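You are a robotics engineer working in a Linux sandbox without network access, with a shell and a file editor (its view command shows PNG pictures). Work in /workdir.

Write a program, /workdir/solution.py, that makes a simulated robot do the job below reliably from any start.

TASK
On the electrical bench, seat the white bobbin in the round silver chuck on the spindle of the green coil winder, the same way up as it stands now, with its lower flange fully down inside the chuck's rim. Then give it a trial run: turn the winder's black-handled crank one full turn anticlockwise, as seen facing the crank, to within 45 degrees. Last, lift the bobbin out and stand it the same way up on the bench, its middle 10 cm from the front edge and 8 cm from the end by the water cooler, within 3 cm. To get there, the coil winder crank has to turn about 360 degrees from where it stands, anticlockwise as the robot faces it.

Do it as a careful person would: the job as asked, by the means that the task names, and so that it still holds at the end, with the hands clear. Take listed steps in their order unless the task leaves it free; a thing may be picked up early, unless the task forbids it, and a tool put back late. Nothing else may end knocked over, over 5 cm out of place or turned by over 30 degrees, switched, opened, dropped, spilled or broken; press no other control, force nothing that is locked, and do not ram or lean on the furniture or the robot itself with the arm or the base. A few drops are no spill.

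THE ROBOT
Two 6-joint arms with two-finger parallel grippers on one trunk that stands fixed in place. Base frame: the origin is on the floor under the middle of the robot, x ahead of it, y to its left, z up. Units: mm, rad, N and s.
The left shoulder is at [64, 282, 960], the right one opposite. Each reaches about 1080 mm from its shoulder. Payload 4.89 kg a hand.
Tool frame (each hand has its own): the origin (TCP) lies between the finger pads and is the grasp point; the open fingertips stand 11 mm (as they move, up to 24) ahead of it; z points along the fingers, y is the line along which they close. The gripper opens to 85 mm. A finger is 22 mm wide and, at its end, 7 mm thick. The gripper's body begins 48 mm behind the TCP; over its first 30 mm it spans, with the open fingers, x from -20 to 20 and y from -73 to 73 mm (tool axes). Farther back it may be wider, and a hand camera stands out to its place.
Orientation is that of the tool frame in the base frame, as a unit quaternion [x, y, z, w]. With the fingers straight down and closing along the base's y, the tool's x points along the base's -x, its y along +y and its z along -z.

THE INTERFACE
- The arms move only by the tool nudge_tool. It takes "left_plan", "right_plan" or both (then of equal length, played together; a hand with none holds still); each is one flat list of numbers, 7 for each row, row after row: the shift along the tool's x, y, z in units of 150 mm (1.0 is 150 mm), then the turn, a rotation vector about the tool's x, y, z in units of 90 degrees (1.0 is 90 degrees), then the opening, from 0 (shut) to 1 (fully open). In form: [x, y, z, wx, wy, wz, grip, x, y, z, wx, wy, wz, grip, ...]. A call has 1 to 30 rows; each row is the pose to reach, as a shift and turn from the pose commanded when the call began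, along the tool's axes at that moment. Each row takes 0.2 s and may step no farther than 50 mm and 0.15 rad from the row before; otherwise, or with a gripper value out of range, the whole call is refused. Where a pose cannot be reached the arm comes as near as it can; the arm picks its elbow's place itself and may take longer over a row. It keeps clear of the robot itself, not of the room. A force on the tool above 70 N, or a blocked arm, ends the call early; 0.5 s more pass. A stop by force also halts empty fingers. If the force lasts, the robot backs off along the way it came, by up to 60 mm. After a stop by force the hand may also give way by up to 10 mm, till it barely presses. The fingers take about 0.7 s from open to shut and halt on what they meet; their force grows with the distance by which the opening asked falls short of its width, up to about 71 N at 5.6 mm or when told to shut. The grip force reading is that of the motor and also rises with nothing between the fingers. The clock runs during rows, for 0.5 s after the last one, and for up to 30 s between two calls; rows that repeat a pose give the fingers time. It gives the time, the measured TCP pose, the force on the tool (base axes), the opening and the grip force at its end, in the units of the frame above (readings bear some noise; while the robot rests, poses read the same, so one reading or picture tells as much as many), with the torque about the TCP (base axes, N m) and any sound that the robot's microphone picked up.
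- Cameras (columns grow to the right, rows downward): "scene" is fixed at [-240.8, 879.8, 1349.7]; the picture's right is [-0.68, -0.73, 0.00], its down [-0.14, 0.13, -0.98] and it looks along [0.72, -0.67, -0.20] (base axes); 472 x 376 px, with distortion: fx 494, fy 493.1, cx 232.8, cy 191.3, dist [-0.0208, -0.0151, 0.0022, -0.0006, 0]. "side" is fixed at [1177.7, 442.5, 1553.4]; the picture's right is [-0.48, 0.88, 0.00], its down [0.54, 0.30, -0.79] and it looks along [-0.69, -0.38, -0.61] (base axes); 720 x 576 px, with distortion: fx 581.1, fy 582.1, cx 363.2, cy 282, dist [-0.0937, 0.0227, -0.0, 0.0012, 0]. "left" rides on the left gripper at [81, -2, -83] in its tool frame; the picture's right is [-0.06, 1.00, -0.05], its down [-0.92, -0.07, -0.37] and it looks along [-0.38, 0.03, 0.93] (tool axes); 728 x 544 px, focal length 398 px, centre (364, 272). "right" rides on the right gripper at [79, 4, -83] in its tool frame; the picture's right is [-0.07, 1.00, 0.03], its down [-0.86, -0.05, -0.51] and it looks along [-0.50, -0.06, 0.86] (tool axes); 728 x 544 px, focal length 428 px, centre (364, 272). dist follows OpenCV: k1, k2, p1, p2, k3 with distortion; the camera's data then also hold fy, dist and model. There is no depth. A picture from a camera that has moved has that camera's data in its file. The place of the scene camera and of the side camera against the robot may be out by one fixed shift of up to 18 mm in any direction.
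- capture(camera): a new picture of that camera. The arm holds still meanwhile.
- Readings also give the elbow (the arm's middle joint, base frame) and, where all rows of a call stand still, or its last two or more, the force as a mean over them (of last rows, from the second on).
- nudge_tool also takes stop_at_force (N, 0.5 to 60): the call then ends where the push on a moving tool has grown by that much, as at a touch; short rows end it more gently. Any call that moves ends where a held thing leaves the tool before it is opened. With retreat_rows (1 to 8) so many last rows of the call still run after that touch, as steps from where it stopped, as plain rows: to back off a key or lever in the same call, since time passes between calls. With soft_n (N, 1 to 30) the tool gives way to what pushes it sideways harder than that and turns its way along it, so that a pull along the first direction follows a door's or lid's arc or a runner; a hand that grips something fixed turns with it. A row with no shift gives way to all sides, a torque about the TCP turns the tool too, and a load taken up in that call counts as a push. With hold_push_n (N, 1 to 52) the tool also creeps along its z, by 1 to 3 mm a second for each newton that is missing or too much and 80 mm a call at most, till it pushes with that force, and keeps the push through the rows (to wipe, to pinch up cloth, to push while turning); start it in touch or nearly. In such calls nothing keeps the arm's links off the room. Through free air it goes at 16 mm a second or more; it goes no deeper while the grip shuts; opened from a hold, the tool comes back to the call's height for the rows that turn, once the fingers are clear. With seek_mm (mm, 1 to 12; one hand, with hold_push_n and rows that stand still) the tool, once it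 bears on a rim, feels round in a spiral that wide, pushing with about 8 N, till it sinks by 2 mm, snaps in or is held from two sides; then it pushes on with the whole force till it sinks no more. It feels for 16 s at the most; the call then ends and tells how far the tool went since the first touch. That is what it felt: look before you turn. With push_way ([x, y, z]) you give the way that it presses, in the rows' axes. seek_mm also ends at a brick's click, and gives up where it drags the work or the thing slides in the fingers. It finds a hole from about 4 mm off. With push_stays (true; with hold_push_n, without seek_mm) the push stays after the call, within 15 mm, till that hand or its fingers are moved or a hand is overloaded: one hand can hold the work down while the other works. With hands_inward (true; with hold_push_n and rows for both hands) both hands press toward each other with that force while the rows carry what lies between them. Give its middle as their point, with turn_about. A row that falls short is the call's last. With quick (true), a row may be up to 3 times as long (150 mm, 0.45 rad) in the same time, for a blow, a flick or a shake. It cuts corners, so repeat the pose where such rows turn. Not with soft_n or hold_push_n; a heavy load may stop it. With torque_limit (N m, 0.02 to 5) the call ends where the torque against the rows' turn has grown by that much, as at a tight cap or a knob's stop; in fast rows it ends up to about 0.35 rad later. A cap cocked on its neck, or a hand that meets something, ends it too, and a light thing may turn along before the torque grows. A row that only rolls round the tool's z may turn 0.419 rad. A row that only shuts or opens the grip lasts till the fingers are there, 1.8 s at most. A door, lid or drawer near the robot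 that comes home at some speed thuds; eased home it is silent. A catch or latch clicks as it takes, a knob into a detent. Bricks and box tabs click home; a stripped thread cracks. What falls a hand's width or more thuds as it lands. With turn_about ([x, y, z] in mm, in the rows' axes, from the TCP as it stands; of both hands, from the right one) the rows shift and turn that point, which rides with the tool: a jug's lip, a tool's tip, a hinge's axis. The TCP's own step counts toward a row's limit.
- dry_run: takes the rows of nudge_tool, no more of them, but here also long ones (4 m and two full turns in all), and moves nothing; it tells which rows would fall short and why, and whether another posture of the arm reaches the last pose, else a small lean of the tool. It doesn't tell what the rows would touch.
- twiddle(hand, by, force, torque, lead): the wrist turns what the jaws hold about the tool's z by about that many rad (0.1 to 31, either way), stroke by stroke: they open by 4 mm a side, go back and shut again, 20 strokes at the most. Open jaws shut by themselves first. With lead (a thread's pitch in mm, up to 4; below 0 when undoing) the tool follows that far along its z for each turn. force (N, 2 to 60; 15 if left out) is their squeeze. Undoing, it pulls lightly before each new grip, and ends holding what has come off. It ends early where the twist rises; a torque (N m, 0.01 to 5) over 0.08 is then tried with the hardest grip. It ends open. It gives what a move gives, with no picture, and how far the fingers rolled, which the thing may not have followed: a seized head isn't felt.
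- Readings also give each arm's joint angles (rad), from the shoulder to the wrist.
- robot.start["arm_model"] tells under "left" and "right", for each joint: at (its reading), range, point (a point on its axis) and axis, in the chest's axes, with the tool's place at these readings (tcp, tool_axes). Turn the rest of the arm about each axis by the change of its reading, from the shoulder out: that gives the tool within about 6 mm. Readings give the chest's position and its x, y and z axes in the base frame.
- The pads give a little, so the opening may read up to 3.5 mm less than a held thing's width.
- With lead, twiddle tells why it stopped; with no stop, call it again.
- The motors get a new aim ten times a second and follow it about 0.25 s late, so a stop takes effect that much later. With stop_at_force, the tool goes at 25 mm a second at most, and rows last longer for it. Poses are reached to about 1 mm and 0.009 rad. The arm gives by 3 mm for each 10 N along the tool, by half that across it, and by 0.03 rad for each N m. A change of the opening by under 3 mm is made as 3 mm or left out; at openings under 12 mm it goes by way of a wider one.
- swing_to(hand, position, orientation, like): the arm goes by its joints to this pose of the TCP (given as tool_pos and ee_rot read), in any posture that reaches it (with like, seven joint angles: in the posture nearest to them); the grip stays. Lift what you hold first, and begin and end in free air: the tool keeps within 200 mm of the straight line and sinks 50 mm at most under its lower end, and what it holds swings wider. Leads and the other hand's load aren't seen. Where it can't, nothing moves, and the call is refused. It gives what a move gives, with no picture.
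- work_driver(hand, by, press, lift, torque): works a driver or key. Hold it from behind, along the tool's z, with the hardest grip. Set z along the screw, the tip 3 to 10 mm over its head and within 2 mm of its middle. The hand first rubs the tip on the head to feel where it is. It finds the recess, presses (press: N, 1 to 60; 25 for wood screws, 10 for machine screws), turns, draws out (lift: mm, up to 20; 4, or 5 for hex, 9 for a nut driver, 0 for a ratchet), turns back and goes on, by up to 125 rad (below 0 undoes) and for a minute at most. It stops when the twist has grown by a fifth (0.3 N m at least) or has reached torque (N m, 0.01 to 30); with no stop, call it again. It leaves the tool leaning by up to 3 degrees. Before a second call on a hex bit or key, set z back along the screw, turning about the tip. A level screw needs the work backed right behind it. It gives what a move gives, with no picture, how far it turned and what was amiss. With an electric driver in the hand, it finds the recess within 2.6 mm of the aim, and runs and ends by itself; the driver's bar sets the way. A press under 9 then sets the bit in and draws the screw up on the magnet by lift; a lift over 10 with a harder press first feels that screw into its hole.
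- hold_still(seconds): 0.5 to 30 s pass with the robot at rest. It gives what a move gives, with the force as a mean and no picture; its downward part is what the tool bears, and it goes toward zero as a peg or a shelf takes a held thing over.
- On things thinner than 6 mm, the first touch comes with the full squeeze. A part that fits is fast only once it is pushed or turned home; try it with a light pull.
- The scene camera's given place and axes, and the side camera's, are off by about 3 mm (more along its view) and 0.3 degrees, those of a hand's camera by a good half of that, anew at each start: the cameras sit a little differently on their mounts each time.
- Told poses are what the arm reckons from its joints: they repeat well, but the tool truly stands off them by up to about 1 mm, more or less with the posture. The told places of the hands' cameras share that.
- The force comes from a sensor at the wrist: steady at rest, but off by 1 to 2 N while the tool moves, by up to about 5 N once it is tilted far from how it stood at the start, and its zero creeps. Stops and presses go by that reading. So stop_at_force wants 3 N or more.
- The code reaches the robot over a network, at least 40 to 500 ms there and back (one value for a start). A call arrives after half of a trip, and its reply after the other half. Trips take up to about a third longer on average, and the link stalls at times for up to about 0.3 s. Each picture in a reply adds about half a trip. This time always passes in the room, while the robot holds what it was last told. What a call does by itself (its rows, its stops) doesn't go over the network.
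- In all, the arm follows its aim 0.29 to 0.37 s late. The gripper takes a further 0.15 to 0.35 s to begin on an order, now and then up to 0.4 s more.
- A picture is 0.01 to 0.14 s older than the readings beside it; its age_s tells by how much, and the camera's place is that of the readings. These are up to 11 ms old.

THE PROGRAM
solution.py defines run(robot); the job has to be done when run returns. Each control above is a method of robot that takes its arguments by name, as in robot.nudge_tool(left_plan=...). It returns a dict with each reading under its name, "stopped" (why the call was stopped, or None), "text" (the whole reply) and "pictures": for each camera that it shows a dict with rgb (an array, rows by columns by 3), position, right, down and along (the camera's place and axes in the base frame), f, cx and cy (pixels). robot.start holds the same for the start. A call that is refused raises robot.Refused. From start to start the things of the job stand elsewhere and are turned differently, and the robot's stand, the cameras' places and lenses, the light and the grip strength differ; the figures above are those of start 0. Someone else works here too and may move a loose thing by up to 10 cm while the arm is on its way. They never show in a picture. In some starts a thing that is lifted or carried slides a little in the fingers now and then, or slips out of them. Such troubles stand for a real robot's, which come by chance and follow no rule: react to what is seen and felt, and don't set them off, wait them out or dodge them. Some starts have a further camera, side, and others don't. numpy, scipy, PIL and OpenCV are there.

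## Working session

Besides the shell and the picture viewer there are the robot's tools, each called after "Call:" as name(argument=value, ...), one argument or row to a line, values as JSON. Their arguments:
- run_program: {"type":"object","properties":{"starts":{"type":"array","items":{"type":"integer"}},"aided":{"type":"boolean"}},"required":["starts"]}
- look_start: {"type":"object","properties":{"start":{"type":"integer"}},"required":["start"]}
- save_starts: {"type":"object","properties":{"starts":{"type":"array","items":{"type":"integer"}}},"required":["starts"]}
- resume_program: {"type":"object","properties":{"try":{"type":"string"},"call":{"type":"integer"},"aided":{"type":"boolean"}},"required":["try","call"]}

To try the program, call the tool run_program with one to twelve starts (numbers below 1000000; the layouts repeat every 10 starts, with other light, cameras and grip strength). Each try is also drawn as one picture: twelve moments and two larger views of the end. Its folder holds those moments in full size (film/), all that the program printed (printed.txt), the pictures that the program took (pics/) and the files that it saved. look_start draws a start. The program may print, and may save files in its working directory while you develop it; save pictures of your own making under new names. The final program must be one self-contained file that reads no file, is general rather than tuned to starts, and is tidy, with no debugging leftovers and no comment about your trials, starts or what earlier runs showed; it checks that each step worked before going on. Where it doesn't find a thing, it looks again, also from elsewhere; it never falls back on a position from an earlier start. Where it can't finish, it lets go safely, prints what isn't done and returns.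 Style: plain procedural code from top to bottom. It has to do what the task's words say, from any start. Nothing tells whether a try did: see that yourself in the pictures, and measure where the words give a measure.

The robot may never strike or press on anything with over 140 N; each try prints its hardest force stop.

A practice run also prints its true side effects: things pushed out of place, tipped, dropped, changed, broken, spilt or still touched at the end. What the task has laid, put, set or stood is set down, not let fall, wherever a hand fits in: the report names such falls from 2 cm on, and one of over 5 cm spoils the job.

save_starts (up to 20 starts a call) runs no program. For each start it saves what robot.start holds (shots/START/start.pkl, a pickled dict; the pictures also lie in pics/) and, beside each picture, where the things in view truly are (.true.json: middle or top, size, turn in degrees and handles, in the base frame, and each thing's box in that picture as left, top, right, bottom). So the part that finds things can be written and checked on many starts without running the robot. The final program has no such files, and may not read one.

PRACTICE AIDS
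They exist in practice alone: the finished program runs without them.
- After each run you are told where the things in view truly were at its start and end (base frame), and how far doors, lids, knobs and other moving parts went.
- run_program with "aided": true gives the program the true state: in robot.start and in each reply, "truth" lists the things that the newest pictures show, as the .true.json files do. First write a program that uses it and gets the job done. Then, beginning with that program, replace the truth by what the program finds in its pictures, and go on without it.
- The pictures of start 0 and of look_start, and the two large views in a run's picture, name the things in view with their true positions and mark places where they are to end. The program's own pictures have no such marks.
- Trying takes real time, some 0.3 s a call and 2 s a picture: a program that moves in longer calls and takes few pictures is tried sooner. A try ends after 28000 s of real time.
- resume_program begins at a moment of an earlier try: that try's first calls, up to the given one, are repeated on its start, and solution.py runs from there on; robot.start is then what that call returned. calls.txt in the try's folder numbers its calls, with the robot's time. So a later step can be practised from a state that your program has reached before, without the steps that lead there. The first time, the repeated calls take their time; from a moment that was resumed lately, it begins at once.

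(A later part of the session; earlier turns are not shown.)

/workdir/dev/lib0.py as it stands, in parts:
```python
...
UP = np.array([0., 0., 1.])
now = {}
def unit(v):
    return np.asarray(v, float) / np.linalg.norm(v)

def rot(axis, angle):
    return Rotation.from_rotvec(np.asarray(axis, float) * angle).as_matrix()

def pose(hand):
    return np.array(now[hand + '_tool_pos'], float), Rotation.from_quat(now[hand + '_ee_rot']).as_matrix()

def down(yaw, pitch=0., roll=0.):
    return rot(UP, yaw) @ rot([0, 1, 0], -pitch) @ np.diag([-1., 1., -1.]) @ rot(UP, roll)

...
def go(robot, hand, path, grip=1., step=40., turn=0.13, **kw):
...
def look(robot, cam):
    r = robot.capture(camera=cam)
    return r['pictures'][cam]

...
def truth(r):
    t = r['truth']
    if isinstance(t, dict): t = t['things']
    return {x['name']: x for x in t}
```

Call:
run_program(
  starts=[0,1],
  aided=true,
)

```text
start 0: the program ran to its end; ended at 26 s after 21 calls; force stops 0; side effects: none; picture: runs/004_start0/film.png
truly, at the start (base frame, mm): coil bobbin middle [783.0, 302.0, 929.0], turned -149.0 degrees; coil winder chuck top [814.0, 151.0, 958.0], turned -86.0 degrees; coil winder crank middle [720.0, 16.0, 1028.0], turned to -0.0 degrees (shut 0.0, open 360.0); cartridge fuse middle [683.0, 373.0, 944.0], turned -60.0 degrees; cartridge fuse middle [663.0, 467.0, 944.0], turned -86.0 degrees; coil winder zero button middle [801.0, 22.0, 1058.0], slid to -0.0 (shut 0.0, open 4.0); cartridge fuse middle [659.0, 522.0, 944.0], turned -86.0 degrees
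truly, at the end (base frame, mm): coil bobbin middle [783.0, 302.0, 929.0], turned -149.0 degrees; coil winder chuck top [814.0, 151.0, 958.0], turned -86.0 degrees; coil winder crank middle [720.0, 16.0, 1028.0], turned to -0.0 degrees (shut 0.0, open 360.0); cartridge fuse middle [683.0, 373.0, 944.0], turned -60.0 degrees; coil winder spindle middle [814.0, 151.0, 956.0], turned to -0.0 degrees (shut 0.0, open 360.0); coil winder supply spool middle [897.0, 189.0, 956.0], turned to 0.0 degrees (shut 0.0, open 360.0); cartridge fuse middle [663.0, 467.0, 944.0], turned -86.0 degrees; fuse tester test button middle [817.0, 541.0, 955.0], slid to -0.0 (shut 0.0, open 4.0); cartridge fuse middle [659.0, 522.0, 944.0], turned -86.0 degrees; coil winder zero button middle [801.0, 22.0, 1058.0], slid to -0.0 (shut 0.0, open 4.0); electrical bench pliers drawer middle [721.0, 466.0, 766.0], slid to 0.0 (shut 0.0, open 348.0); cartridge fuse middle [655.0, 577.0, 944.0], turned -86.0 degrees; fuse tester cord middle [1122.0, 448.0, 934.0]; wire reel middle [682.0, 317.0, 623.0], turned -71.0 degrees; electrical bench bobbins drawer middle [721.0, 466.0, 623.0], slid to 0.0 (shut 0.0, open 348.0); fuse tester plug middle [1221.0, 427.0, 1067.0], turned -86.0 degrees
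truly, parts that move: coil winder crank turns from 0 (shut) to 360 (open) degrees: -0 at the start, -0 to -0 on the way, -0 at the end; coil winder zero button slides from 0 (shut) to 4 (open) mm: -0 at the start, -0 to -0 on the way, -0 at the end; coil winder spindle turns from 0 (shut) to 360 (open) degrees: -0 at the start, -0 to -0 on the way, -0 at the end; coil winder supply spool turns from 0 (shut) to 360 (open) degrees: 0 at the start, 0 to 0 on the way, 0 at the end; fuse tester test button slides from 0 (shut) to 4 (open) mm: -0 at the start, -0 to -0 on the way, -0 at the end; electrical bench pliers drawer slides from 0 (shut) to 348 (open) mm: 0 at the start, 0 to 0 on the way, 0 at the end; electrical bench bobbins drawer slides from 0 (shut) to 348 (open) mm: 0 at the start, 0 to 0 on the way, 0 at the end
 -0.588] F [-1.2, 0.3, -0.4] w 85.2 t 2.2 []
clock: 2.2
left_tool_pos: [489.2, 222.5, 1397.6]
left_ee_rot: [0.3, 0.924, -0.084, 0.222]
left_ft_force: [-1.2, 0.3, -0.4]
left_moment: [-0.02, -0.19, 0.05]
left_gripper_width: 85.2
left_gripper_force: 0.0
left_joint angles: [-0.019, -0.215, 0.0, 1.25, 1.415, 1.271, -0.588]
left_elbow: [-30.1, 411.0, 1375.1]
right_tool_pos: [445.1, -162.4, 1222.2]
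right_ee_rot: [0.0, 1.0, 0.0, 0.001]
right_ft_force: [0.2, 0.3, 0.3]
right_moment: [-0.05, 0.04, 0.0]
right_gripper_width: 85.2
right_gripper_force: 0.0
right_joint angles: [0.297, -0.094, 0.0, 1.457, 1.365, 1.571, 0.297]
right_elbow: [20.1, -425.2, 1383.1]
left joints allow a turn about the tool's z of: [2.443, -3.665]
chest position: [-0.3, -0.1, 959.9]
chest axes: [[1.0, 0.0, 0.0001], [0.0, 1.0, 0.0], [-0.0001, 0.0, 1.0]]
go right [ 484.12  -93.28 1382.94] err [-0.02  0.58  0.06] [ 0.11 -0.04 -0.25] q [0.347, -0.002, 0.0, 1.052, 1.372, 1.447, -0.271] F [0.0, 0.3, -0.7] w 85.2 t 4.2 []
['stopped', 'text', 'taken', 'truth', 'pictures'] taken
go right [ 400.   -330.   1343.75] err [-0.5  -0.3   0.05] [-0.11  0.23  0.11] q [-0.134, -0.246, 0.0, 1.239, 0.99, 1.569, -0.133] F [-0.5, 0.3, 0.1] w 85.2 t 7.2 []
go left [ 705.27  125.54 1215.59] err [-0.47 -1.34  0.11] [ 0.08 -0.09  0.24] q [0.19, 0.319, 0.0, 1.122, 1.745, 1.428, -0.333] F [-1.0, 0.1, -0.1] w 85.2 t 9.7 []
go left [ 712.81   33.13 1202.37] err [-0.01 -0.43  0.73] [ 0.2  -0.18 -0.06] q [0.374, 0.553, 0.0, 0.764, 1.518, 1.618, 0.421] F [-0.7, -0.2, -0.2] w 85.2 t 11.9 []
go left [ 653.28  -36.83 1162.88] err [-0.08  0.23  0.22] [-0.33  0.25  0.09] q [0.534, 0.483, 0.0, 1.004, 1.733, 1.751, 0.703] F [-0.7, 0.3, -0.6] w 85.2 t 13.6 []
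go left [ 621.45    5.5  1115.61] err [0.15 0.8  0.19] [ 0.24 -0.18 -0.26] q [0.623, 0.33, 0.0, 1.791, 3.06, 2.117, 0.36] F [-1.1, -0.3, -1.4] w 85.2 t 15.9 []
go left [ 657.93   83.84 1113.76] err [-0.23 -1.04 -0.06] [-0.04  0.03  0.11] q [0.171, 0.175, 0.0, 1.923, 2.967, 1.162, -0.328] F [-1.8, 0.2, -1.1] w 85.2 t 18.2 []
go left [ 804.  151. 1068.] err [ 0.2  0.4 -0.3] [-0.08 -0.03 -0.26] q [0.192, 0.616, 0.0, 1.007, 1.817, 1.623, 0.262] F [-0.2, -0.1, -0.1] w 85.2 t 21.8 []
go left [ 783.  302. 1119.] err [-0.1 -0.2  0. ] [0.34 0.24 0.33] q [-0.024, 0.576, 0.0, 0.881, 1.454, 1.564, 0.038] F [0.0, -0.2, -0.4] w 85.2 t 24.1 []
go left [ 783.  302. 1019.] err [ 0.6  1.7 -0.1] [-0.11 -0.23 -0.24] q [-0.024, 0.576, 0.0, 1.136, 1.717, 1.573, 0.049] F [0.1, -0.4, 0.6] w 85.2 t 25.9 []

start 1: the program ran to its end; ended at 30 s after 21 calls; force stops 0; side effects: none; picture: runs/004_start1/film.png
truly, at the start (base frame, mm): coil bobbin middle [723.0, 106.0, 830.0], turned 111.0 degrees; coil winder chuck top [762.0, -44.0, 855.0], turned -142.0 degrees; coil winder crank middle [616.0, -42.0, 917.0], turned to -0.0 degrees (shut 0.0, open 360.0); coil winder zero button middle [661.0, -99.0, 943.0], slid to -0.0 (shut 0.0, open 4.0); cartridge fuse middle [879.0, 193.0, 843.0], turned -142.0 degrees; coil winder spindle middle [762.0, -44.0, 852.0], turned to -0.0 degrees (shut 0.0, open 360.0); cartridge fuse middle [919.0, 224.0, 843.0], turned -142.0 degrees; coil winder supply spool middle [831.0, -86.0, 852.0], turned to 0.0 degrees (shut 0.0, open 360.0); cartridge fuse middle [958.0, 255.0, 843.0], turned -142.0 degrees
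truly, at the end (base frame, mm): coil bobbin middle [723.0, 106.0, 830.0], turned 111.0 degrees; coil winder chuck top [762.0, -44.0, 855.0], turned -142.0 degrees; coil winder crank middle [616.0, -42.0, 917.0], turned to -0.0 degrees (shut 0.0, open 360.0); coil winder spindle middle [762.0, -44.0, 852.0], turned to -0.0 degrees (shut 0.0, open 360.0); cartridge fuse middle [879.0, 193.0, 843.0], turned -142.0 degrees; coil winder zero button middle [661.0, -99.0, 943.0], slid to -0.0 (shut 0.0, open 4.0); coil winder supply spool middle [831.0, -86.0, 852.0], turned to 0.0 degrees (shut 0.0, open 360.0); cartridge fuse middle [919.0, 224.0, 843.0], turned -142.0 degrees; cross screwdriver middle [842.0, 85.0, 667.0], turned -52.0 degrees; pliers middle [912.0, 138.0, 659.0], turned -52.0 degrees; electrical bench pliers drawer middle [918.0, 219.0, 684.0], slid to 48.2 (shut 0.0, open 309.0)
truly, parts that move: coil winder crank turns from 0 (shut) to 360 (open) degrees: -0 at the start, -0 to -0 on the way, -0 at the end; coil winder zero button slides from 0 (shut) to 4 (open) mm: -0 at the start, -0 to -0 on the way, -0 at the end; coil winder spindle turns from 0 (shut) to 360 (open) degrees: -0 at the start, -0 to -0 on the way, -0 at the end; coil winder supply spool turns from 0 (shut) to 360 (open) degrees: 0 at the start, 0 to 0 on the way, 0 at the end; fuse tester test button slides from 0 (shut) to 4 (open) mm: -0 at the start, -0 to -0 on the way, -0 at the end; electrical bench pliers drawer slides from 0 (shut) to 309 (open) mm: 48.2 at the start, 48.2 to 48.2 on the way, 48.2 at the end
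 1.41, -0.382] F [-0.4, 0.1, -0.7] w 85.2 t 2.1 []
clock: 2.1
left_tool_pos: [477.8, 146.9, 1226.2]
left_ee_rot: [0.306, 0.937, -0.067, 0.155]
left_ft_force: [-0.4, 0.1, -0.7]
left_moment: [-0.06, -0.04, -0.01]
left_gripper_width: 85.2
left_gripper_force: 0.0
left_joint angles: [0.225, -0.206, 0.0, 1.653, 1.749, 1.41, -0.382]
left_elbow: [-26.0, 433.2, 1376.1]
right_tool_pos: [552.9, -239.0, 1098.3]
right_ee_rot: [0.001, 1.0, 0.0, 0.0]
right_ft_force: [-0.3, -0.3, 0.3]
right_moment: [0.04, -0.04, -0.01]
right_gripper_width: 85.2
right_gripper_force: 0.0
right_joint angles: [0.094, 0.044, 0.0, 1.641, 1.684, 1.573, 0.096]
right_elbow: [77.1, -411.1, 1385.0]
left joints allow a turn about the tool's z of: [2.618, -3.316]
chest position: [-0.2, -0.1, 960.0]
chest axes: [[1.0, 0.0001, 0.0001], [-0.0001, 1.0, 0.0], [-0.0001, 0.0, 1.0]]
go right [ 487.22 -156.69 1244.64] err [-0.12  0.19 -0.14] [-0.14  0.19 -0.1 ] q [0.15, -0.276, 0.0, 1.726, 1.878, 1.309, -0.438] F [0.2, -0.8, 1.0] w 85.2 t 4.6 []
['stopped', 'text', 'taken', 'truth', 'pictures'] taken
go right [ 400.   -330.   1190.35] err [-0.5   0.5  -0.15] [-0.11 -0.46  0.23] q [-0.133, -0.389, 0.0, 1.759, 1.379, 1.569, -0.127] F [0.0, 0.0, 0.4] w 85.2 t 8.1 []
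go left [ 691.73   47.05 1091.47] err [0.17 1.05 0.23] [ 0.01  0.13 -0.02] q [0.284, 0.522, 0.0, 1.054, 1.606, 1.381, -1.232] F [-0.2, 0.1, -0.1] w 85.2 t 10.6 []
go left [ 611.34  -14.11 1080.22] err [ 0.36 -0.79  0.88] [-0.4  -0.25  0.04] q [0.456, 0.45, 0.0, 1.182, 1.676, 1.511, -0.469] F [0.2, 0.3, 0.1] w 85.2 t 13.2 []
go left [ 519.89   -6.82 1039.13] err [-0.69  0.52 -0.63] [ 0.14 -0.06 -0.04] q [0.499, 0.23, 0.0, 1.628, 2.007, 1.485, -0.281] F [0.5, -0.2, 0.4] w 85.2 t 15.3 []
go left [547.34  33.96 986.33] err [ 0.16 -0.26  0.67] [-0.04  0.11 -0.11] q [0.244, 0.243, 0.0, 2.213, 3.218, 1.04, -0.496] F [-0.3, 0.2, -1.2] w 85.2 t 18.1 []
go left [632.07  51.87 984.61] err [ 0.03 -0.37 -0.31] [0.4  0.04 0.09] q [0.105, 0.408, 0.0, 1.686, 2.091, 0.777, -1.569] F [0.8, 0.2, -0.8] w 85.2 t 20.8 []
go left [752. -44. 965.] err [0.7 0.6 0.5] [-0.01 -0.3  -0.26] q [0.398, 0.763, 0.0, 1.021, 1.963, 1.471, -0.496] F [-0.3, 0.0, -0.1] w 85.2 t 24.5 []
go left [ 723.  106. 1020.] err [-0.3  0.   0.8] [-0.05  0.15 -0.05] q [0.26, 0.579, 0.0, 1.126, 1.703, 1.573, -0.648] F [-0.5, -0.2, -0.2] w 85.2 t 27.2 []
go left [723. 106. 920.] err [ 0.  -0.5 -0.2] [-0.16  0.2  -0.05] q [0.26, 0.644, 0.0, 1.285, 1.927, 1.574, -0.648] F [0.1, -0.1, 0.0] w 85.2 t 29.4 []
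```

```bash
cd /workdir && ls runs/004_start0 runs/004_start0/pics | tr '\n' ' '; cat > dev/mont.py <<'EOF'
import sys,glob
from PIL import Image, ImageDraw
out=sys.argv[1]; cols=int(sys.argv[2]); W=int(sys.argv[3]); fs=sys.argv[4:]
H=int(W*544/728)
rows=(len(fs)+cols-1)//cols
M=Image.new('RGB',(W*cols,H*rows))
for i,f in enumerate(fs):
    im=Image.open(f).convert('RGB').resize((W,H),Image.LANCZOS)
    ImageDraw.Draw(im).text((3,3),f.replace('runs/','').replace('pics/',''),fill=(255,255,0))
    M.paste(im,((i%cols)*W,(i//cols)*H))
M.save(out)
EOF
python3 dev/mont.py pics/a.png 3 640 $(ls runs/004_start0/pics/*.png | grep -v /000_ | head -9)
```

```text
runs/004_start0: calls.txt film film.png pics printed.txt solution.py  runs/004_start0/pics: 000_left.json 000_left.png 000_right.json 000_right.png 000_scene.json 000_scene.png 000_side.json 000_side.png 003_left.json 003_left.png 004_right.json 004_right.png 008_left.json 008_left.png 010_left.json 010_left.png 013_left.json 013_left.png 015_left.json 015_left.png 017_left.json 017_left.png 020_left.json 020_left.png 022_left.json 022_left.png 024_left.json 024_left.png 
```

View /workdir/pics/a.png

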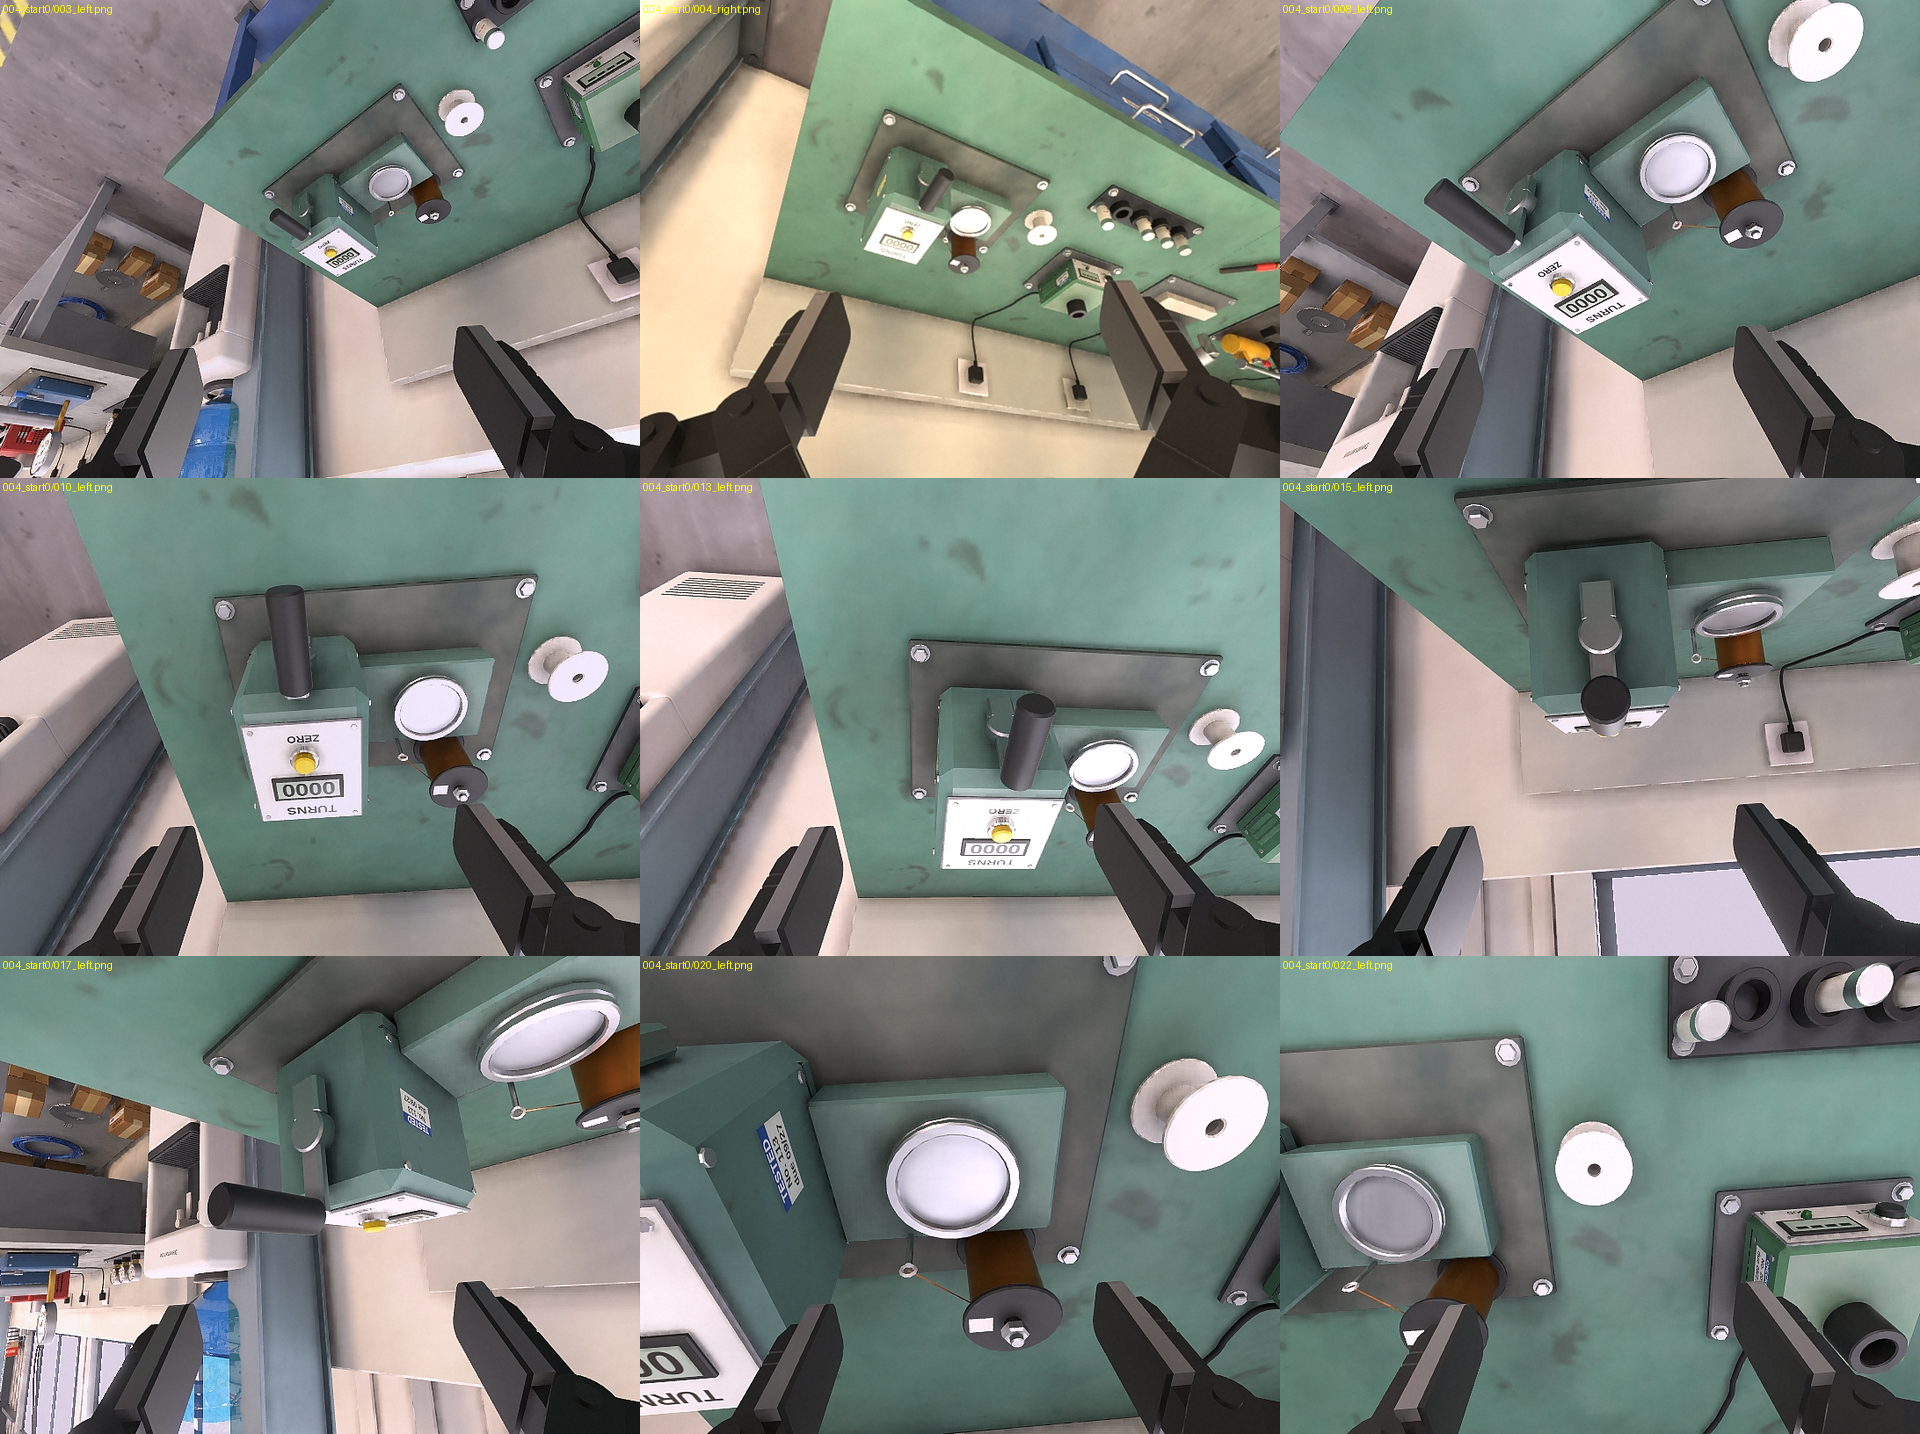

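```bash
cd /workdir && cat > dev/util.py <<'EOF'
import json, numpy as np, cv2, glob
from PIL import Image
np.set_printoptions(precision=2, suppress=True, linewidth=200)
def load(f):
    d=json.load(open(f.replace('.png','.json')))
    for k in ('position','right','down','along','dist'):
        if k in d: d[k]=np.array(d[k],float)
    d['rgb']=np.array(Image.open(f).convert('RGB'))
    return d
def proj(p,X):
    X=np.asarray(X,float)-p['position']
    z=X@p['along']
    return np.stack([X@p['right']/z*p['f']+p['cx'],X@p['down']/z*p['f']+p['cy']],-1)
def ray(p,uv):
    d=p['along']+(uv[0]-p['cx'])/p['f']*p['right']+(uv[1]-p['cy'])/p['f']*p['down']
    return d/np.linalg.norm(d)
def tri(obs):
    A=np.zeros((3,3));b=np.zeros(3)
    for p,uv in obs:
        d=ray(p,uv);M=np.eye(3)-np.outer(d,d);A+=M;b+=M@p['position']
    X=np.linalg.solve(A,b)
    return X,[round(float(np.linalg.norm(proj(p,X)-uv)),1) for p,uv in obs]
def Rz(a): return np.array([[np.cos(a),-np.sin(a),0],[np.sin(a),np.cos(a),0],[0,0,1]])
EOF
cat > dev/m1.py <<'EOF'
from util import *
fs=[f for f in sorted(glob.glob('../runs/004_start0/pics/*.png')) if '/000_' not in f]
P=[load(f) for f in fs]
W=Rz(np.radians(4.2));o=np.array([748,18,907.])
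def T(name,*pts):
    obs=[]
    for x,y in pts:
        i=int(x//640)+3*int(y//478)
        obs.append((P[i],np.array([(x%640)*728/640,(y%478)*544/478])))
    X,e=tri(obs);print(name,W.T@(X-o),e)
T('bolt FR',(1470,185),(224,609),(920,653),(1478,516),(224,1066))
T('bolt FL',(526,588),(1211,668),(1507,1051))
T('bolt BL',(1787,168),(484,754),(1131,798),(1068,1255),(1542,1288))
T('bolt BR',(919,794),(850,207))
T('plate FR',(214,598),(910,641),(1455,495),(203,1060))
T('plate FL',(537,575),(1222,657),(1521,1036))
T('button',(1560,289),(303,764),(1001,834),(374,1228))
T('panel FR',(243,727),(948,797),(1501,279))
T('panel FL',(360,720),(1064,800),(1577,236))
T('panel BL',(360,819),(1050,867),(1653,285))
T('panel BR',(262,822),(943,868),(1578,337))
T('spool nut',(1755,232),(461,796),(1745,681),(1017,1336))
T('spool top',(1751,224),(458,787),(1013,1318))
T('eyelet',(1677,225),(403,757),(1696,658),(518,1112),(908,1270),(1350,1287))
T('chuck',(1678,169),(431,708),(953,1181),(1387,1215))
T('handle tip',(1036,707),(1605,695),(220,1207))
T('handle base',(1514,244),(296,690),(1018,778),(320,1214))
T('hub',(1600,634),(308,1130))
T('bobbin hole',(1825,44),(578,677),(1214,1127),(1594,1169))
T('step FL',(1701,79),(493,657),(1064,1088),(1478,1142))
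T('step BL',(1751,143),(487,735),(1050,1226),(1492,1256))
T('corner',(166,174),(166,174+0.01)) if 0 else None
T('back corner',(379,306),(764,277),(1643,380),(227,903),(858,897))
for i,uv in [(0,(166,174))]:
    d=ray(P[i],np.array(uv)*728/640);X=P[i]['position']+d*(907-P[i]['position'][2])/d[2];print('corner',W.T@(X-o), 'goal',W.T@(np.array([670,-95,907])-o))
T('cooler top corner',(1476,359),(1277+640-640,700)) if 0 else None
T('backboard top corner',(391,384),(731,372),(1524,795))
T('plug',(622,272),(976,375),(1792,743))
EOF
cd dev && python3 m1.py; cd ..; python3 -c "
from PIL import Image
a=Image.open('runs/004_start0/pics/020_left.png').crop((250,140,470,360)).resize((660,660),Image.BICUBIC)
b=Image.open('runs/004_start0/pics/020_left.png').crop((520,70,728,278)).resize((660,660),Image.BICUBIC)
c=Image.open('runs/004_start0/pics/017_left.png').crop((520,0,728,208)).resize((660,660),Image.BICUBIC)
M=Image.new('RGB',(1980,660));M.paste(a,(0,0));M.paste(b,(660,0));M.paste(c,(1320,0));M.save('pics/a.png')"
```

```text
bolt FR [-30.52 -73.45   8.96] [0.7, 2.3, 0.5, 0.5, 3.5]
bolt FL [-31.14 224.59  12.43] [0.5, 0.1, 0.6]
bolt BL [180.96 223.84  12.5 ] [1.5, 0.7, 0.9, 1.0, 0.5]
bolt BR [183.31 -74.17  10.39] [0.1, 0.0]
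plate FR [-41.53 -83.39   2.83] [1.0, 1.5, 2.6, 1.0]
plate FL [-40.95 235.51   6.14] [0.3, 0.4, 0.5]
button [ 53.65  -0.18 152.43] [0.6, 0.9, 0.5, 1.6]
panel FR [ 21.37 -44.73 139.25] [1.6, 1.5, 2.2]
panel FL [ 21.37  46.42 142.48] [0.8, 1.3, 0.7]
panel BL [123.94  54.51 142.95] [14.7, 6.7, 9.9]
panel BR [130.74 -45.73 142.62] [1.7, 2.3, 2.3]
spool nut [163.53 162.18  95.56] [0.6, 1.5, 2.0, 0.4]
spool top [163.83 162.24  82.49] [0.1, 0.3, 0.3]
eyelet [120.1   99.37  75.6 ] [0.9, 0.2, 0.5, 1.8, 1.1, 2.0]
chuck [ 72.72 130.04  57.31] [2.4, 0.8, 2.8, 1.6]
handle tip [-77.72   0.85 149.15] [2.2, 4.1, 2.5]
handle base [ -8.8    2.71 146.82] [2.8, 4.4, 1.8, 2.2]
hub [-10.75   0.81  90.25] [0.8, 0.8]
bobbin hole [ 54.82 282.36  45.55] [1.5, 0.3, 1.4, 0.7]
step FL [ 29.14 194.68  30.61] [8.8, 3.4, 4.5, 3.4]
step BL [114.07 196.74  48.45] [14.7, 5.2, 10.7, 7.5]
back corner [ 523.57 -192.44   -3.73] [1.6, 0.9, 0.8, 2.3, 1.1]
corner [-192.14 -177.15    0.  ] goal [ -86.07 -106.98    0.  ]
backboard top corner [ 516.9  -189.75  228.16] [0.7, 2.0, 1.6]
plug [490.14 372.   163.95] [1.1, 0.5, 0.5]
```

View /workdir/pics/a.png

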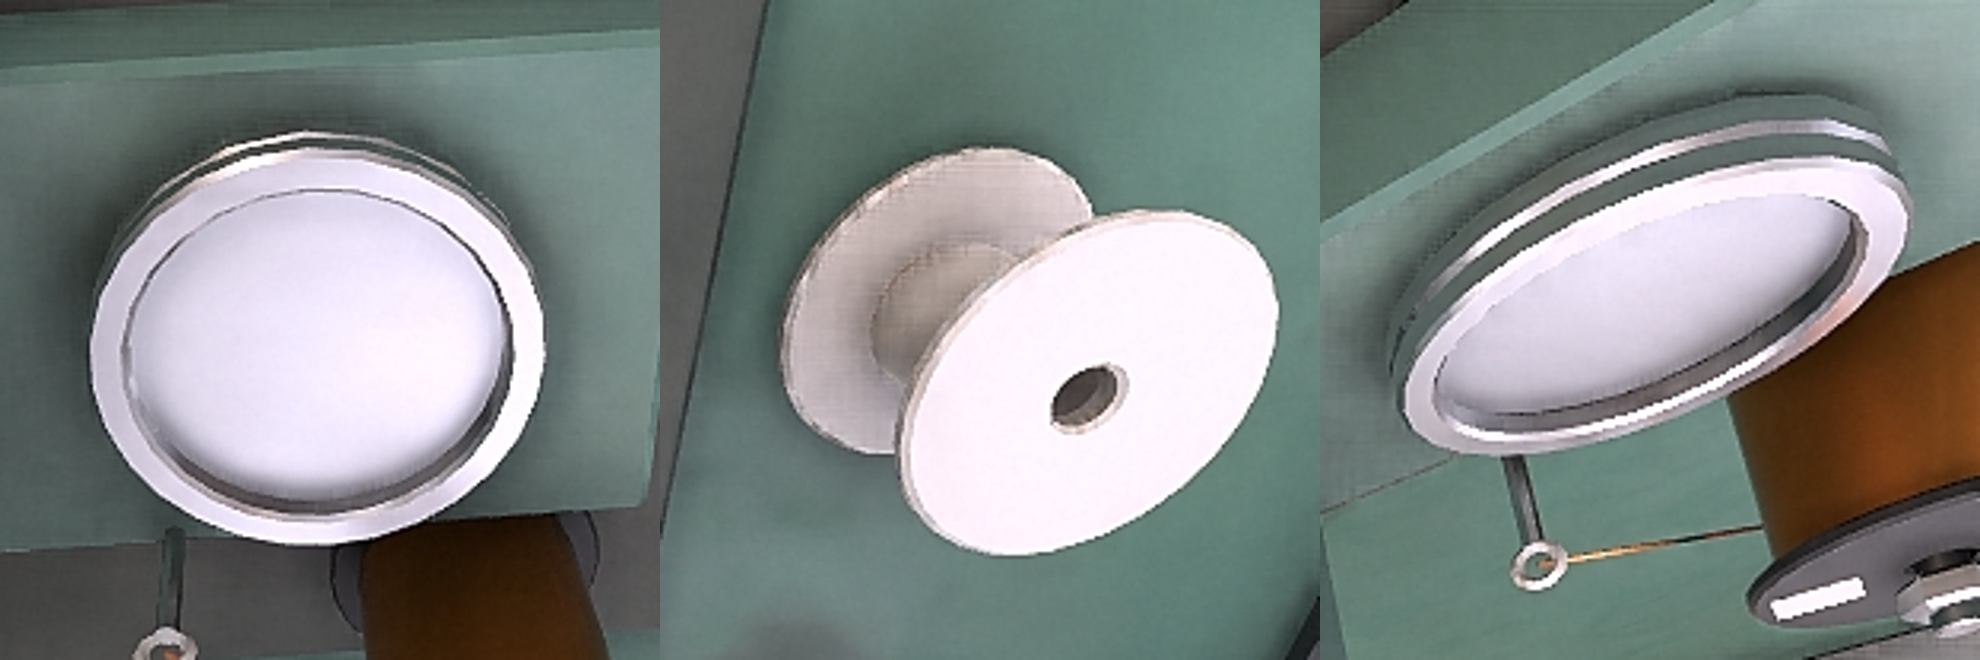

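```bash
cd /workdir && cat > dev/e2.py <<'EOF'

def run(robot):
    now.update(robot.start)
    T = truth(robot.start)
    k = T['coil winder crank']
    yaw = np.radians(T['coil winder chuck']['yaw'] + 90)
    W = rot(UP, yaw); o = np.array(k['pivot']); h = W.T @ (np.array(k['handles'][0]) - o); Rr = h[2]
    hand = 'right'
    R = down(yaw, 0.4)
    at = lambda a: o + W @ [h[0], Rr * np.sin(a), Rr * np.cos(a)]
    import io, contextlib
    def q(*a, **kw):
        with contextlib.redirect_stdout(io.StringIO()):
            return go(*a, **kw)
    q(robot, hand, [(at(0) - 90 * R[:, 2], R)], 0.6)
    q(robot, hand, [(at(0), R)], 0.6, step=20)
    q(robot, hand, [(at(0), R)] * 2, 0.0)
    print(now['right_gripper_width'], now['right_gripper_force'], now['right_ft_force'], now['right_moment'])
    look(robot, hand)
    for a in np.radians([5, 10, 20, 35, 50, 70, 90]):
        r = q(robot, hand, [(at(a), R)], 0.0, step=5)
        print(round(np.degrees(a)), r['stopped'], W.T @ (pose(hand)[0] - at(a)), W.T @ now['right_ft_force'], W.T @ now['right_moment'], now['right_gripper_width'], truth(robot.capture(camera='side'))['coil winder crank']['now'])
    look(robot, hand)
    q(robot, hand, [pose(hand)] * 2, 0.6)
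    q(robot, hand, [(pose(hand)[0] - 90 * R[:, 2], R)], 0.6, step=20)
    robot.hold_still(seconds=5)
    print(truth(robot.capture(camera='side'))['coil winder crank']['now'])
EOF
cat dev/lib0.py dev/e2.py > solution.py
```

```text
(no output)
```

Call:
run_program(
  starts=[0],
  aided=true,
)

```text
start 0: the program ran to its end; ended at 30 s after 23 calls; force stops 0; side effects: none; picture: runs/005_start0/film.png
truly, at the start (base frame, mm): coil bobbin middle [783.0, 302.0, 929.0], turned -149.0 degrees; coil winder chuck top [814.0, 151.0, 958.0], turned -86.0 degrees; coil winder crank middle [720.0, 16.0, 1028.0], turned to -0.0 degrees (shut 0.0, open 360.0); cartridge fuse middle [683.0, 373.0, 944.0], turned -60.0 degrees; cartridge fuse middle [663.0, 467.0, 944.0], turned -86.0 degrees; coil winder zero button middle [801.0, 22.0, 1058.0], slid to -0.0 (shut 0.0, open 4.0); cartridge fuse middle [659.0, 522.0, 944.0], turned -86.0 degrees
truly, at the end (base frame, mm): coil bobbin middle [783.0, 302.0, 929.0], turned -149.0 degrees; coil winder chuck top [814.0, 151.0, 958.0], turned -86.0 degrees; coil winder crank middle [718.0, 46.0, 1002.0], turned to 83.1 degrees (shut 0.0, open 360.0); coil winder zero button middle [801.0, 22.0, 1058.0], slid to -0.0 (shut 0.0, open 4.0); coil winder spindle middle [814.0, 151.0, 956.0], turned to 332.5 degrees (shut 0.0, open 360.0); coil winder supply spool middle [897.0, 189.0, 956.0], turned to 0.0 degrees (shut 0.0, open 360.0); cartridge fuse middle [683.0, 373.0, 944.0], turned -60.0 degrees; cartridge fuse middle [663.0, 467.0, 944.0], turned -86.0 degrees; cartridge fuse middle [659.0, 522.0, 944.0], turned -86.0 degrees
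truly, parts that move: coil winder crank turns from 0 (shut) to 360 (open) degrees: -0 at the start, -0 to 83.1 on the way, 83.1 at the end; coil winder zero button slides from 0 (shut) to 4 (open) mm: -0 at the start, -0 to -0 on the way, -0 at the end; coil winder spindle turns from 0 (shut) to 360 (open) degrees: -0 at the start, -0 to 332.5 on the way, 332.5 at the end; coil winder supply spool turns from 0 (shut) to 360 (open) degrees: 0 at the start, 0 to 0 on the way, 0 at the end
23.2 70.9 [-0.3, -1.2, -0.2] [-0.09, -0.19, -0.05]
5 None [ 0.65 -4.68  0.72] [  1.08 -13.21   2.3 ] [-0.34  0.16  0.23] 23.2 1.0
10 None [ 0.68 -0.76  1.4 ] [  1.97 -14.87   2.9 ] [-0.56 -0.03  0.23] 22.8 9.5
20 None [ 0.64 -1.27  2.56] [  3.78 -19.01   7.7 ] [-0.75 -0.02  0.17] 23.2 19.2
35 None [ 0.68 -0.1   0.47] [  5.55 -19.53   7.7 ] [-0.82 -0.06  0.3 ] 22.8 35.6
50 None [ 0.14  0.91 -1.92] [  5.51 -17.23   3.4 ] [-0.55 -0.08  0.2 ] 22.8 52.7
70 None [ 0.27 -1.72  3.42] [  5.71 -22.95   9.1 ] [-0.82 -0.07  0.22] 23.2 66.9
90 None [-0.04 -1.05  5.6 ] [  4.66 -26.49  18.  ] [-0.93 -0.02  0.11] 22.8 83.0
83.1
```

```bash
cd /workdir && cat > dev/e3.py <<'EOF'

import io, contextlib
def q(*a, **kw):
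    with contextlib.redirect_stdout(io.StringIO()):
        return go(*a, **kw)
def run(robot):
    now.update(robot.start)
    T = truth(robot.start)
    k = T['coil winder crank']; B = T['coil bobbin']; c = np.array(T['coil winder chuck']['top'])
    yaw = np.radians(T['coil winder chuck']['yaw'] + 90)
    W = rot(UP, yaw); o = np.array(k['pivot']); h = W.T @ (np.array(k['handles'][0]) - o); Rr = h[2]
    hand = 'left'
    q(robot, 'right', [(np.array([380., -330., 1300]), down(0))])
    R = down(yaw - 0.75, 0.15)
    d = B['size'][0]; H = B['size'][2]
    b = np.array([*B['centre'][:2], B['foot_top_z'][1] - 4])
    op = (d + 18) / 85; gr = (d - 3) / 85
    q(robot, hand, [(b + 150 * UP, R), (b + 70 * UP, R)], op)
    p0 = pose(hand)[0]
    for s in [(0, 0, 0), (0, 0, 0), (.5, 0, 0), (.5, 0, 0), (-.5, 0, 0), (-.5, 0, 0), (0, 1, 0), (0, -1, 0), (0, 0, 8), (0, 0, -8), (0, 0, 8), (0, 0, -8), (30, 0, 0), (-30, 0, 0), (0, 0, 0)]:
        now.update(robot.nudge_tool(left_plan=[*map(float, R.T @ s / 150), 0, 0, 0, op]))
        print(s, pose(hand)[0] - p0, Rotation.from_matrix(R.T @ pose(hand)[1]).as_rotvec() * 57.3)
    print(now['left_ee_rot'], now['left_tool_pos'])
    pic = look(robot, hand); print({a: v for a, v in pic.items() if a in ('age_s',)}, pic['along'].tolist())
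    q(robot, hand, [(b, R)], op, step=20)
    look(robot, hand)
    q(robot, hand, [pose(hand)], gr)
    print('grip', now['left_gripper_width'], now['left_gripper_force'], now['left_ft_force'], pose(hand)[0] - b)
    off = pose(hand)[0] - b; off -= R[:, 1] * (off @ R[:, 1])
    look(robot, hand)
    g = c + (H - 4) * UP + off
    q(robot, hand, [(b + 80 * UP, R)], gr, step=20)
    look(robot, hand)
    q(robot, hand, [(g + 29 * UP, R)], gr, step=20)
    look(robot, hand)
    ex = unit(np.cross(R[:, 1], UP)); ey = R[:, 1]
    for dx, dy in [(0, 0), (2, 0), (0, 2), (0, 3.5), (0, -3.5), (0, 6), (3.5, 0), (-3.5, 0), (0, 0)]:
        t = g + dx * ex + dy * ey
        q(robot, hand, [(t + 12 * UP, R)], gr, step=20)
        e0 = pose(hand)[0] - g
        f0 = np.array(now['left_ft_force']); m0 = np.array(now['left_moment'])
        r = q(robot, hand, [(t - 4 * UP, R)], gr, step=2, stop_at_force=4)
        e = pose(hand)[0] - g
        tb = truth(robot.capture(camera='left'))['coil bobbin']
        print((dx, dy), np.array([e0 @ ex, e0 @ ey]), np.array([e @ ex, e @ ey, e[2]]), 'F', R.T @ (now['left_ft_force'] - f0), 'M', R.T @ (now['left_moment'] - m0), tb['centre'], tb['tilt'], tb['foot_top_z'], (r['stopped'] or '')[:60])
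        if (dx, dy) == (0, 0) and now['clock'] > 50: break
        q(robot, hand, [(pose(hand)[0] + 12 * UP, R)], gr, step=20)
    q(robot, hand, [pose(hand)], op)
    q(robot, hand, [(g + 90 * UP, R)], op, step=20)
    look(robot, hand)
    R0 = down(yaw, 0.45)
    ax = -W[:, 0]
    def at(a, roll, back=0):
        S = rot(ax, roll) @ R0
        return o + W @ [h[0] * 1.08, Rr * np.sin(a), Rr * np.cos(a)] - (8 + back) * S[:, 2], S
    st = np.radians(72)
    q(robot, hand, [(g + 170 * UP, R), at(0, 0, 120), at(0, -st / 2, 70)], 0.5)
    q(robot, hand, [at(0, -st / 2)], 0.5, step=20)
    for i in range(5):
        q(robot, hand, [pose(hand)], 0.0)
        print('shut', now['left_gripper_width'], W.T @ now['left_ft_force'])
        r = q(robot, hand, [at(i * st + a, a - st / 2) for a in np.linspace(0, st, 13)[1:]], 0.0)
        print(i, r['stopped'], W.T @ (pose(hand)[0] - at(i * st + st, st / 2)[0]), W.T @ now['left_ft_force'], W.T @ now['left_moment'], now['left_gripper_width'], now['left_joint angles'])
        q(robot, hand, [pose(hand)], 0.42)
        q(robot, hand, [at(i * st + st, st / 2 - a) for a in np.linspace(0, st, 11)[1:]], 0.42)
        print(truth(robot.capture(camera='left'))['coil winder crank']['now'])
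    q(robot, hand, [at(0, -st / 2, 90)], 0.42)
EOF
cat dev/lib0.py dev/e3.py > solution.py
```

```text
(no output)
```

Call:
run_program(
  starts=[0],
  aided=true,
)

```text
start 0: the program ran to its end; ended at 132 s after 92 calls; force stops 0; side effects: none; picture: runs/006_start0/film.png
truly, at the start (base frame, mm): coil bobbin middle [783.0, 302.0, 929.0], turned -149.0 degrees; coil winder chuck top [814.0, 151.0, 958.0], turned -86.0 degrees; coil winder crank middle [720.0, 16.0, 1028.0], turned to -0.0 degrees (shut 0.0, open 360.0); cartridge fuse middle [683.0, 373.0, 944.0], turned -60.0 degrees; cartridge fuse middle [663.0, 467.0, 944.0], turned -86.0 degrees; coil winder zero button middle [801.0, 22.0, 1058.0], slid to -0.0 (shut 0.0, open 4.0); cartridge fuse middle [659.0, 522.0, 944.0], turned -86.0 degrees
truly, at the end (base frame, mm): coil bobbin middle [815.0, 153.0, 984.0], turned -147.0 degrees; coil winder chuck top [814.0, 151.0, 958.0], turned -86.0 degrees; coil winder crank middle [721.0, 15.0, 1028.0], turned to 358.8 degrees (shut 0.0, open 360.0); coil winder zero button middle [801.0, 22.0, 1058.0], slid to -0.0 (shut 0.0, open 4.0); coil winder spindle middle [814.0, 151.0, 956.0], turned to 1435.3 degrees (shut 0.0, open 360.0); coil winder supply spool middle [897.0, 189.0, 956.0], turned to 0.5 degrees (shut 0.0, open 360.0)
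truly, parts that move: coil winder crank turns from 0 (shut) to 360 (open) degrees: -0 at the start, -0 to 358.8 on the way, 358.8 at the end; coil winder zero button slides from 0 (shut) to 4 (open) mm: -0 at the start, -0 to -0 on the way, -0 at the end; coil winder spindle turns from 0 (shut) to 360 (open) degrees: -0 at the start, -0 to 1435.3 on the way, 1435.3 at the end; coil winder supply spool turns from 0 (shut) to 360 (open) degrees: 0 at the start, 0 to 0.5 on the way, 0.5 at the end; fuse tester test button slides from 0 (shut) to 4 (open) mm: -0 at the start, -0 to -0 on the way, -0 at the end; electrical bench pliers drawer slides from 0 (shut) to 348 (open) mm: 0 at the start, 0 to 0 on the way, 0 at the end; electrical bench bobbins drawer slides from 0 (shut) to 348 (open) mm: 0 at the start, 0 to 0 on the way, 0 at the end
0.08 -0.08 -0.18]
(0, 0, -8) [-1.1  0.3  0.4] [ 0.08 -0.08 -0.18]
(30, 0, 0) [29.8  0.4  0.2] [ 0.22 -0.   -0.23]
(-30, 0, 0) [-0.8  0.4  0.4] [ 0.08 -0.08 -0.18]
(0, 0, 0) [-0.8  0.6  0.4] [ 0.08 -0.08 -0.18]
[0.331, 0.94, -0.026, 0.071] [782.7, 302.6, 1017.9]
{'age_s': 0.031} [0.4154, -0.3, -0.8587]
grip 56.4 4.2 [-0.8, 0.0, 0.6] [ 0.5 -0.1  0.1]
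(0, 0) [-0.51 -0.56] [ 0.63  0.1  -0.4 ] F [ 0.54  0.28 -0.49] M [ 0.05 -0.06 -0.02] [814.0, 151.0, 981.0] 0 [958.0, 1004.0] stopped in row 8 (left hand): the force on the tool changed 
(2, 0) [ 2.36 -0.3 ] [ 1.61 -0.   -0.8 ] F [-0.06 -0.34 -1.1 ] M [-0.03  0.01  0.  ] [815.0, 150.0, 981.0] 0 [958.0, 1003.0] stopped in row 8 (left hand): the force on the tool changed 
(0, 2) [-0.29  2.19] [ 0.12  2.   -1.5 ] F [ 0.01 -0.33 -1.62] M [-0.02  0.02 -0.01] [815.0, 153.0, 981.0] 0 [958.0, 1003.0] stopped in row 8 (left hand): the force on the tool changed 
(0, 3.5) [0.1  3.92] [0.43 3.67 2.3 ] F [-0.12 -0.08 -0.39] M [-0.    0.01  0.  ] [817.0, 155.0, 988.0] 5 [962.0, 1013.0] stopped in row 8 (left hand): the force on the tool changed 
(0, -3.5) [-0.17 -3.37] [ 0.14 -3.12 -4.2 ] F [-0.14  0.06 -0.38] M [ 0.01 -0.02 -0.01] [812.0, 150.0, 982.0] 2 [958.0, 1006.0] 
(0, 6) [0.02 5.78] [ 0.12  6.13 -4.7 ] F [ 0.06  0.16 -0.41] M [ 0.03 -0.01 -0.01] [819.0, 158.0, 986.0] 9 [958.0, 1015.0] 
(3.5, 0) [2.96 0.71] [ 3.58 -0.21 -2.7 ] F [-0.04 -0.77 -1.31] M [-0.09  0.01 -0.03] [817.0, 151.0, 984.0] 8 [957.0, 1012.0] 
(-3.5, 0) [-3.08  0.06] [-3.86  0.08 -3.4 ] F [-1.7  -0.41 -2.98] M [-0.04 -0.05 -0.04] [813.0, 155.0, 985.0] 8 [957.0, 1013.0] 
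(0, 0) [ 0.55 -0.6 ] [-0.01  0.1  -4.  ] F [ 0.18 -0.89 -0.84] M [-0.11  0.01 -0.02] [816.0, 153.0, 985.0] 8 [957.0, 1013.0] 
shut 22.8 [-1.52 -0.29 -1.3 ]
0 None [ 0.02 -0.35  1.44] [-1.38 -3.91  1.7 ] [ 0.04 -0.36  0.51] 22.8 [0.178, 0.33, 0.0, 1.845, 2.826, 1.159, 0.538]
70.7
shut 23.2 [-0.08 -2.6  -1.2 ]
1 None [-0.2   2.15  0.8 ] [-1.02  3.98 -0.2 ] [ 0.06  0.02 -0.11] 22.8 [0.213, 0.454, 0.0, 1.876, 2.991, 1.183, 0.565]
140.0
shut 23.2 [-4.56  3.63  0.8 ]
2 None [ 0.13  0.31 -1.2 ] [ 2.05  3.47 -0.8 ] [ 0.05 -0.13  0.4 ] 23.2 [0.33, 0.538, 0.0, 1.752, 2.99, 1.253, 0.667]
215.5
shut 23.2 [ 0.01  0.2  -1.1 ]
3 None [-0.24  0.62 -0.36] [-4.94  1.05 -3.9 ] [ 0.22 -0.8   0.55] 23.2 [0.361, 0.469, 0.0, 1.651, 2.82, 1.272, 0.689]
286.3
shut 23.2 [ 2.71 -4.2  -1.2 ]
4 None [ 0.6  -0.42  0.77] [ 0.58 -6.06 -0.5 ] [-0.1  -0.45  0.15] 23.2 [0.274, 0.349, 0.0, 1.707, 2.738, 1.218, 0.62]
358.8
```

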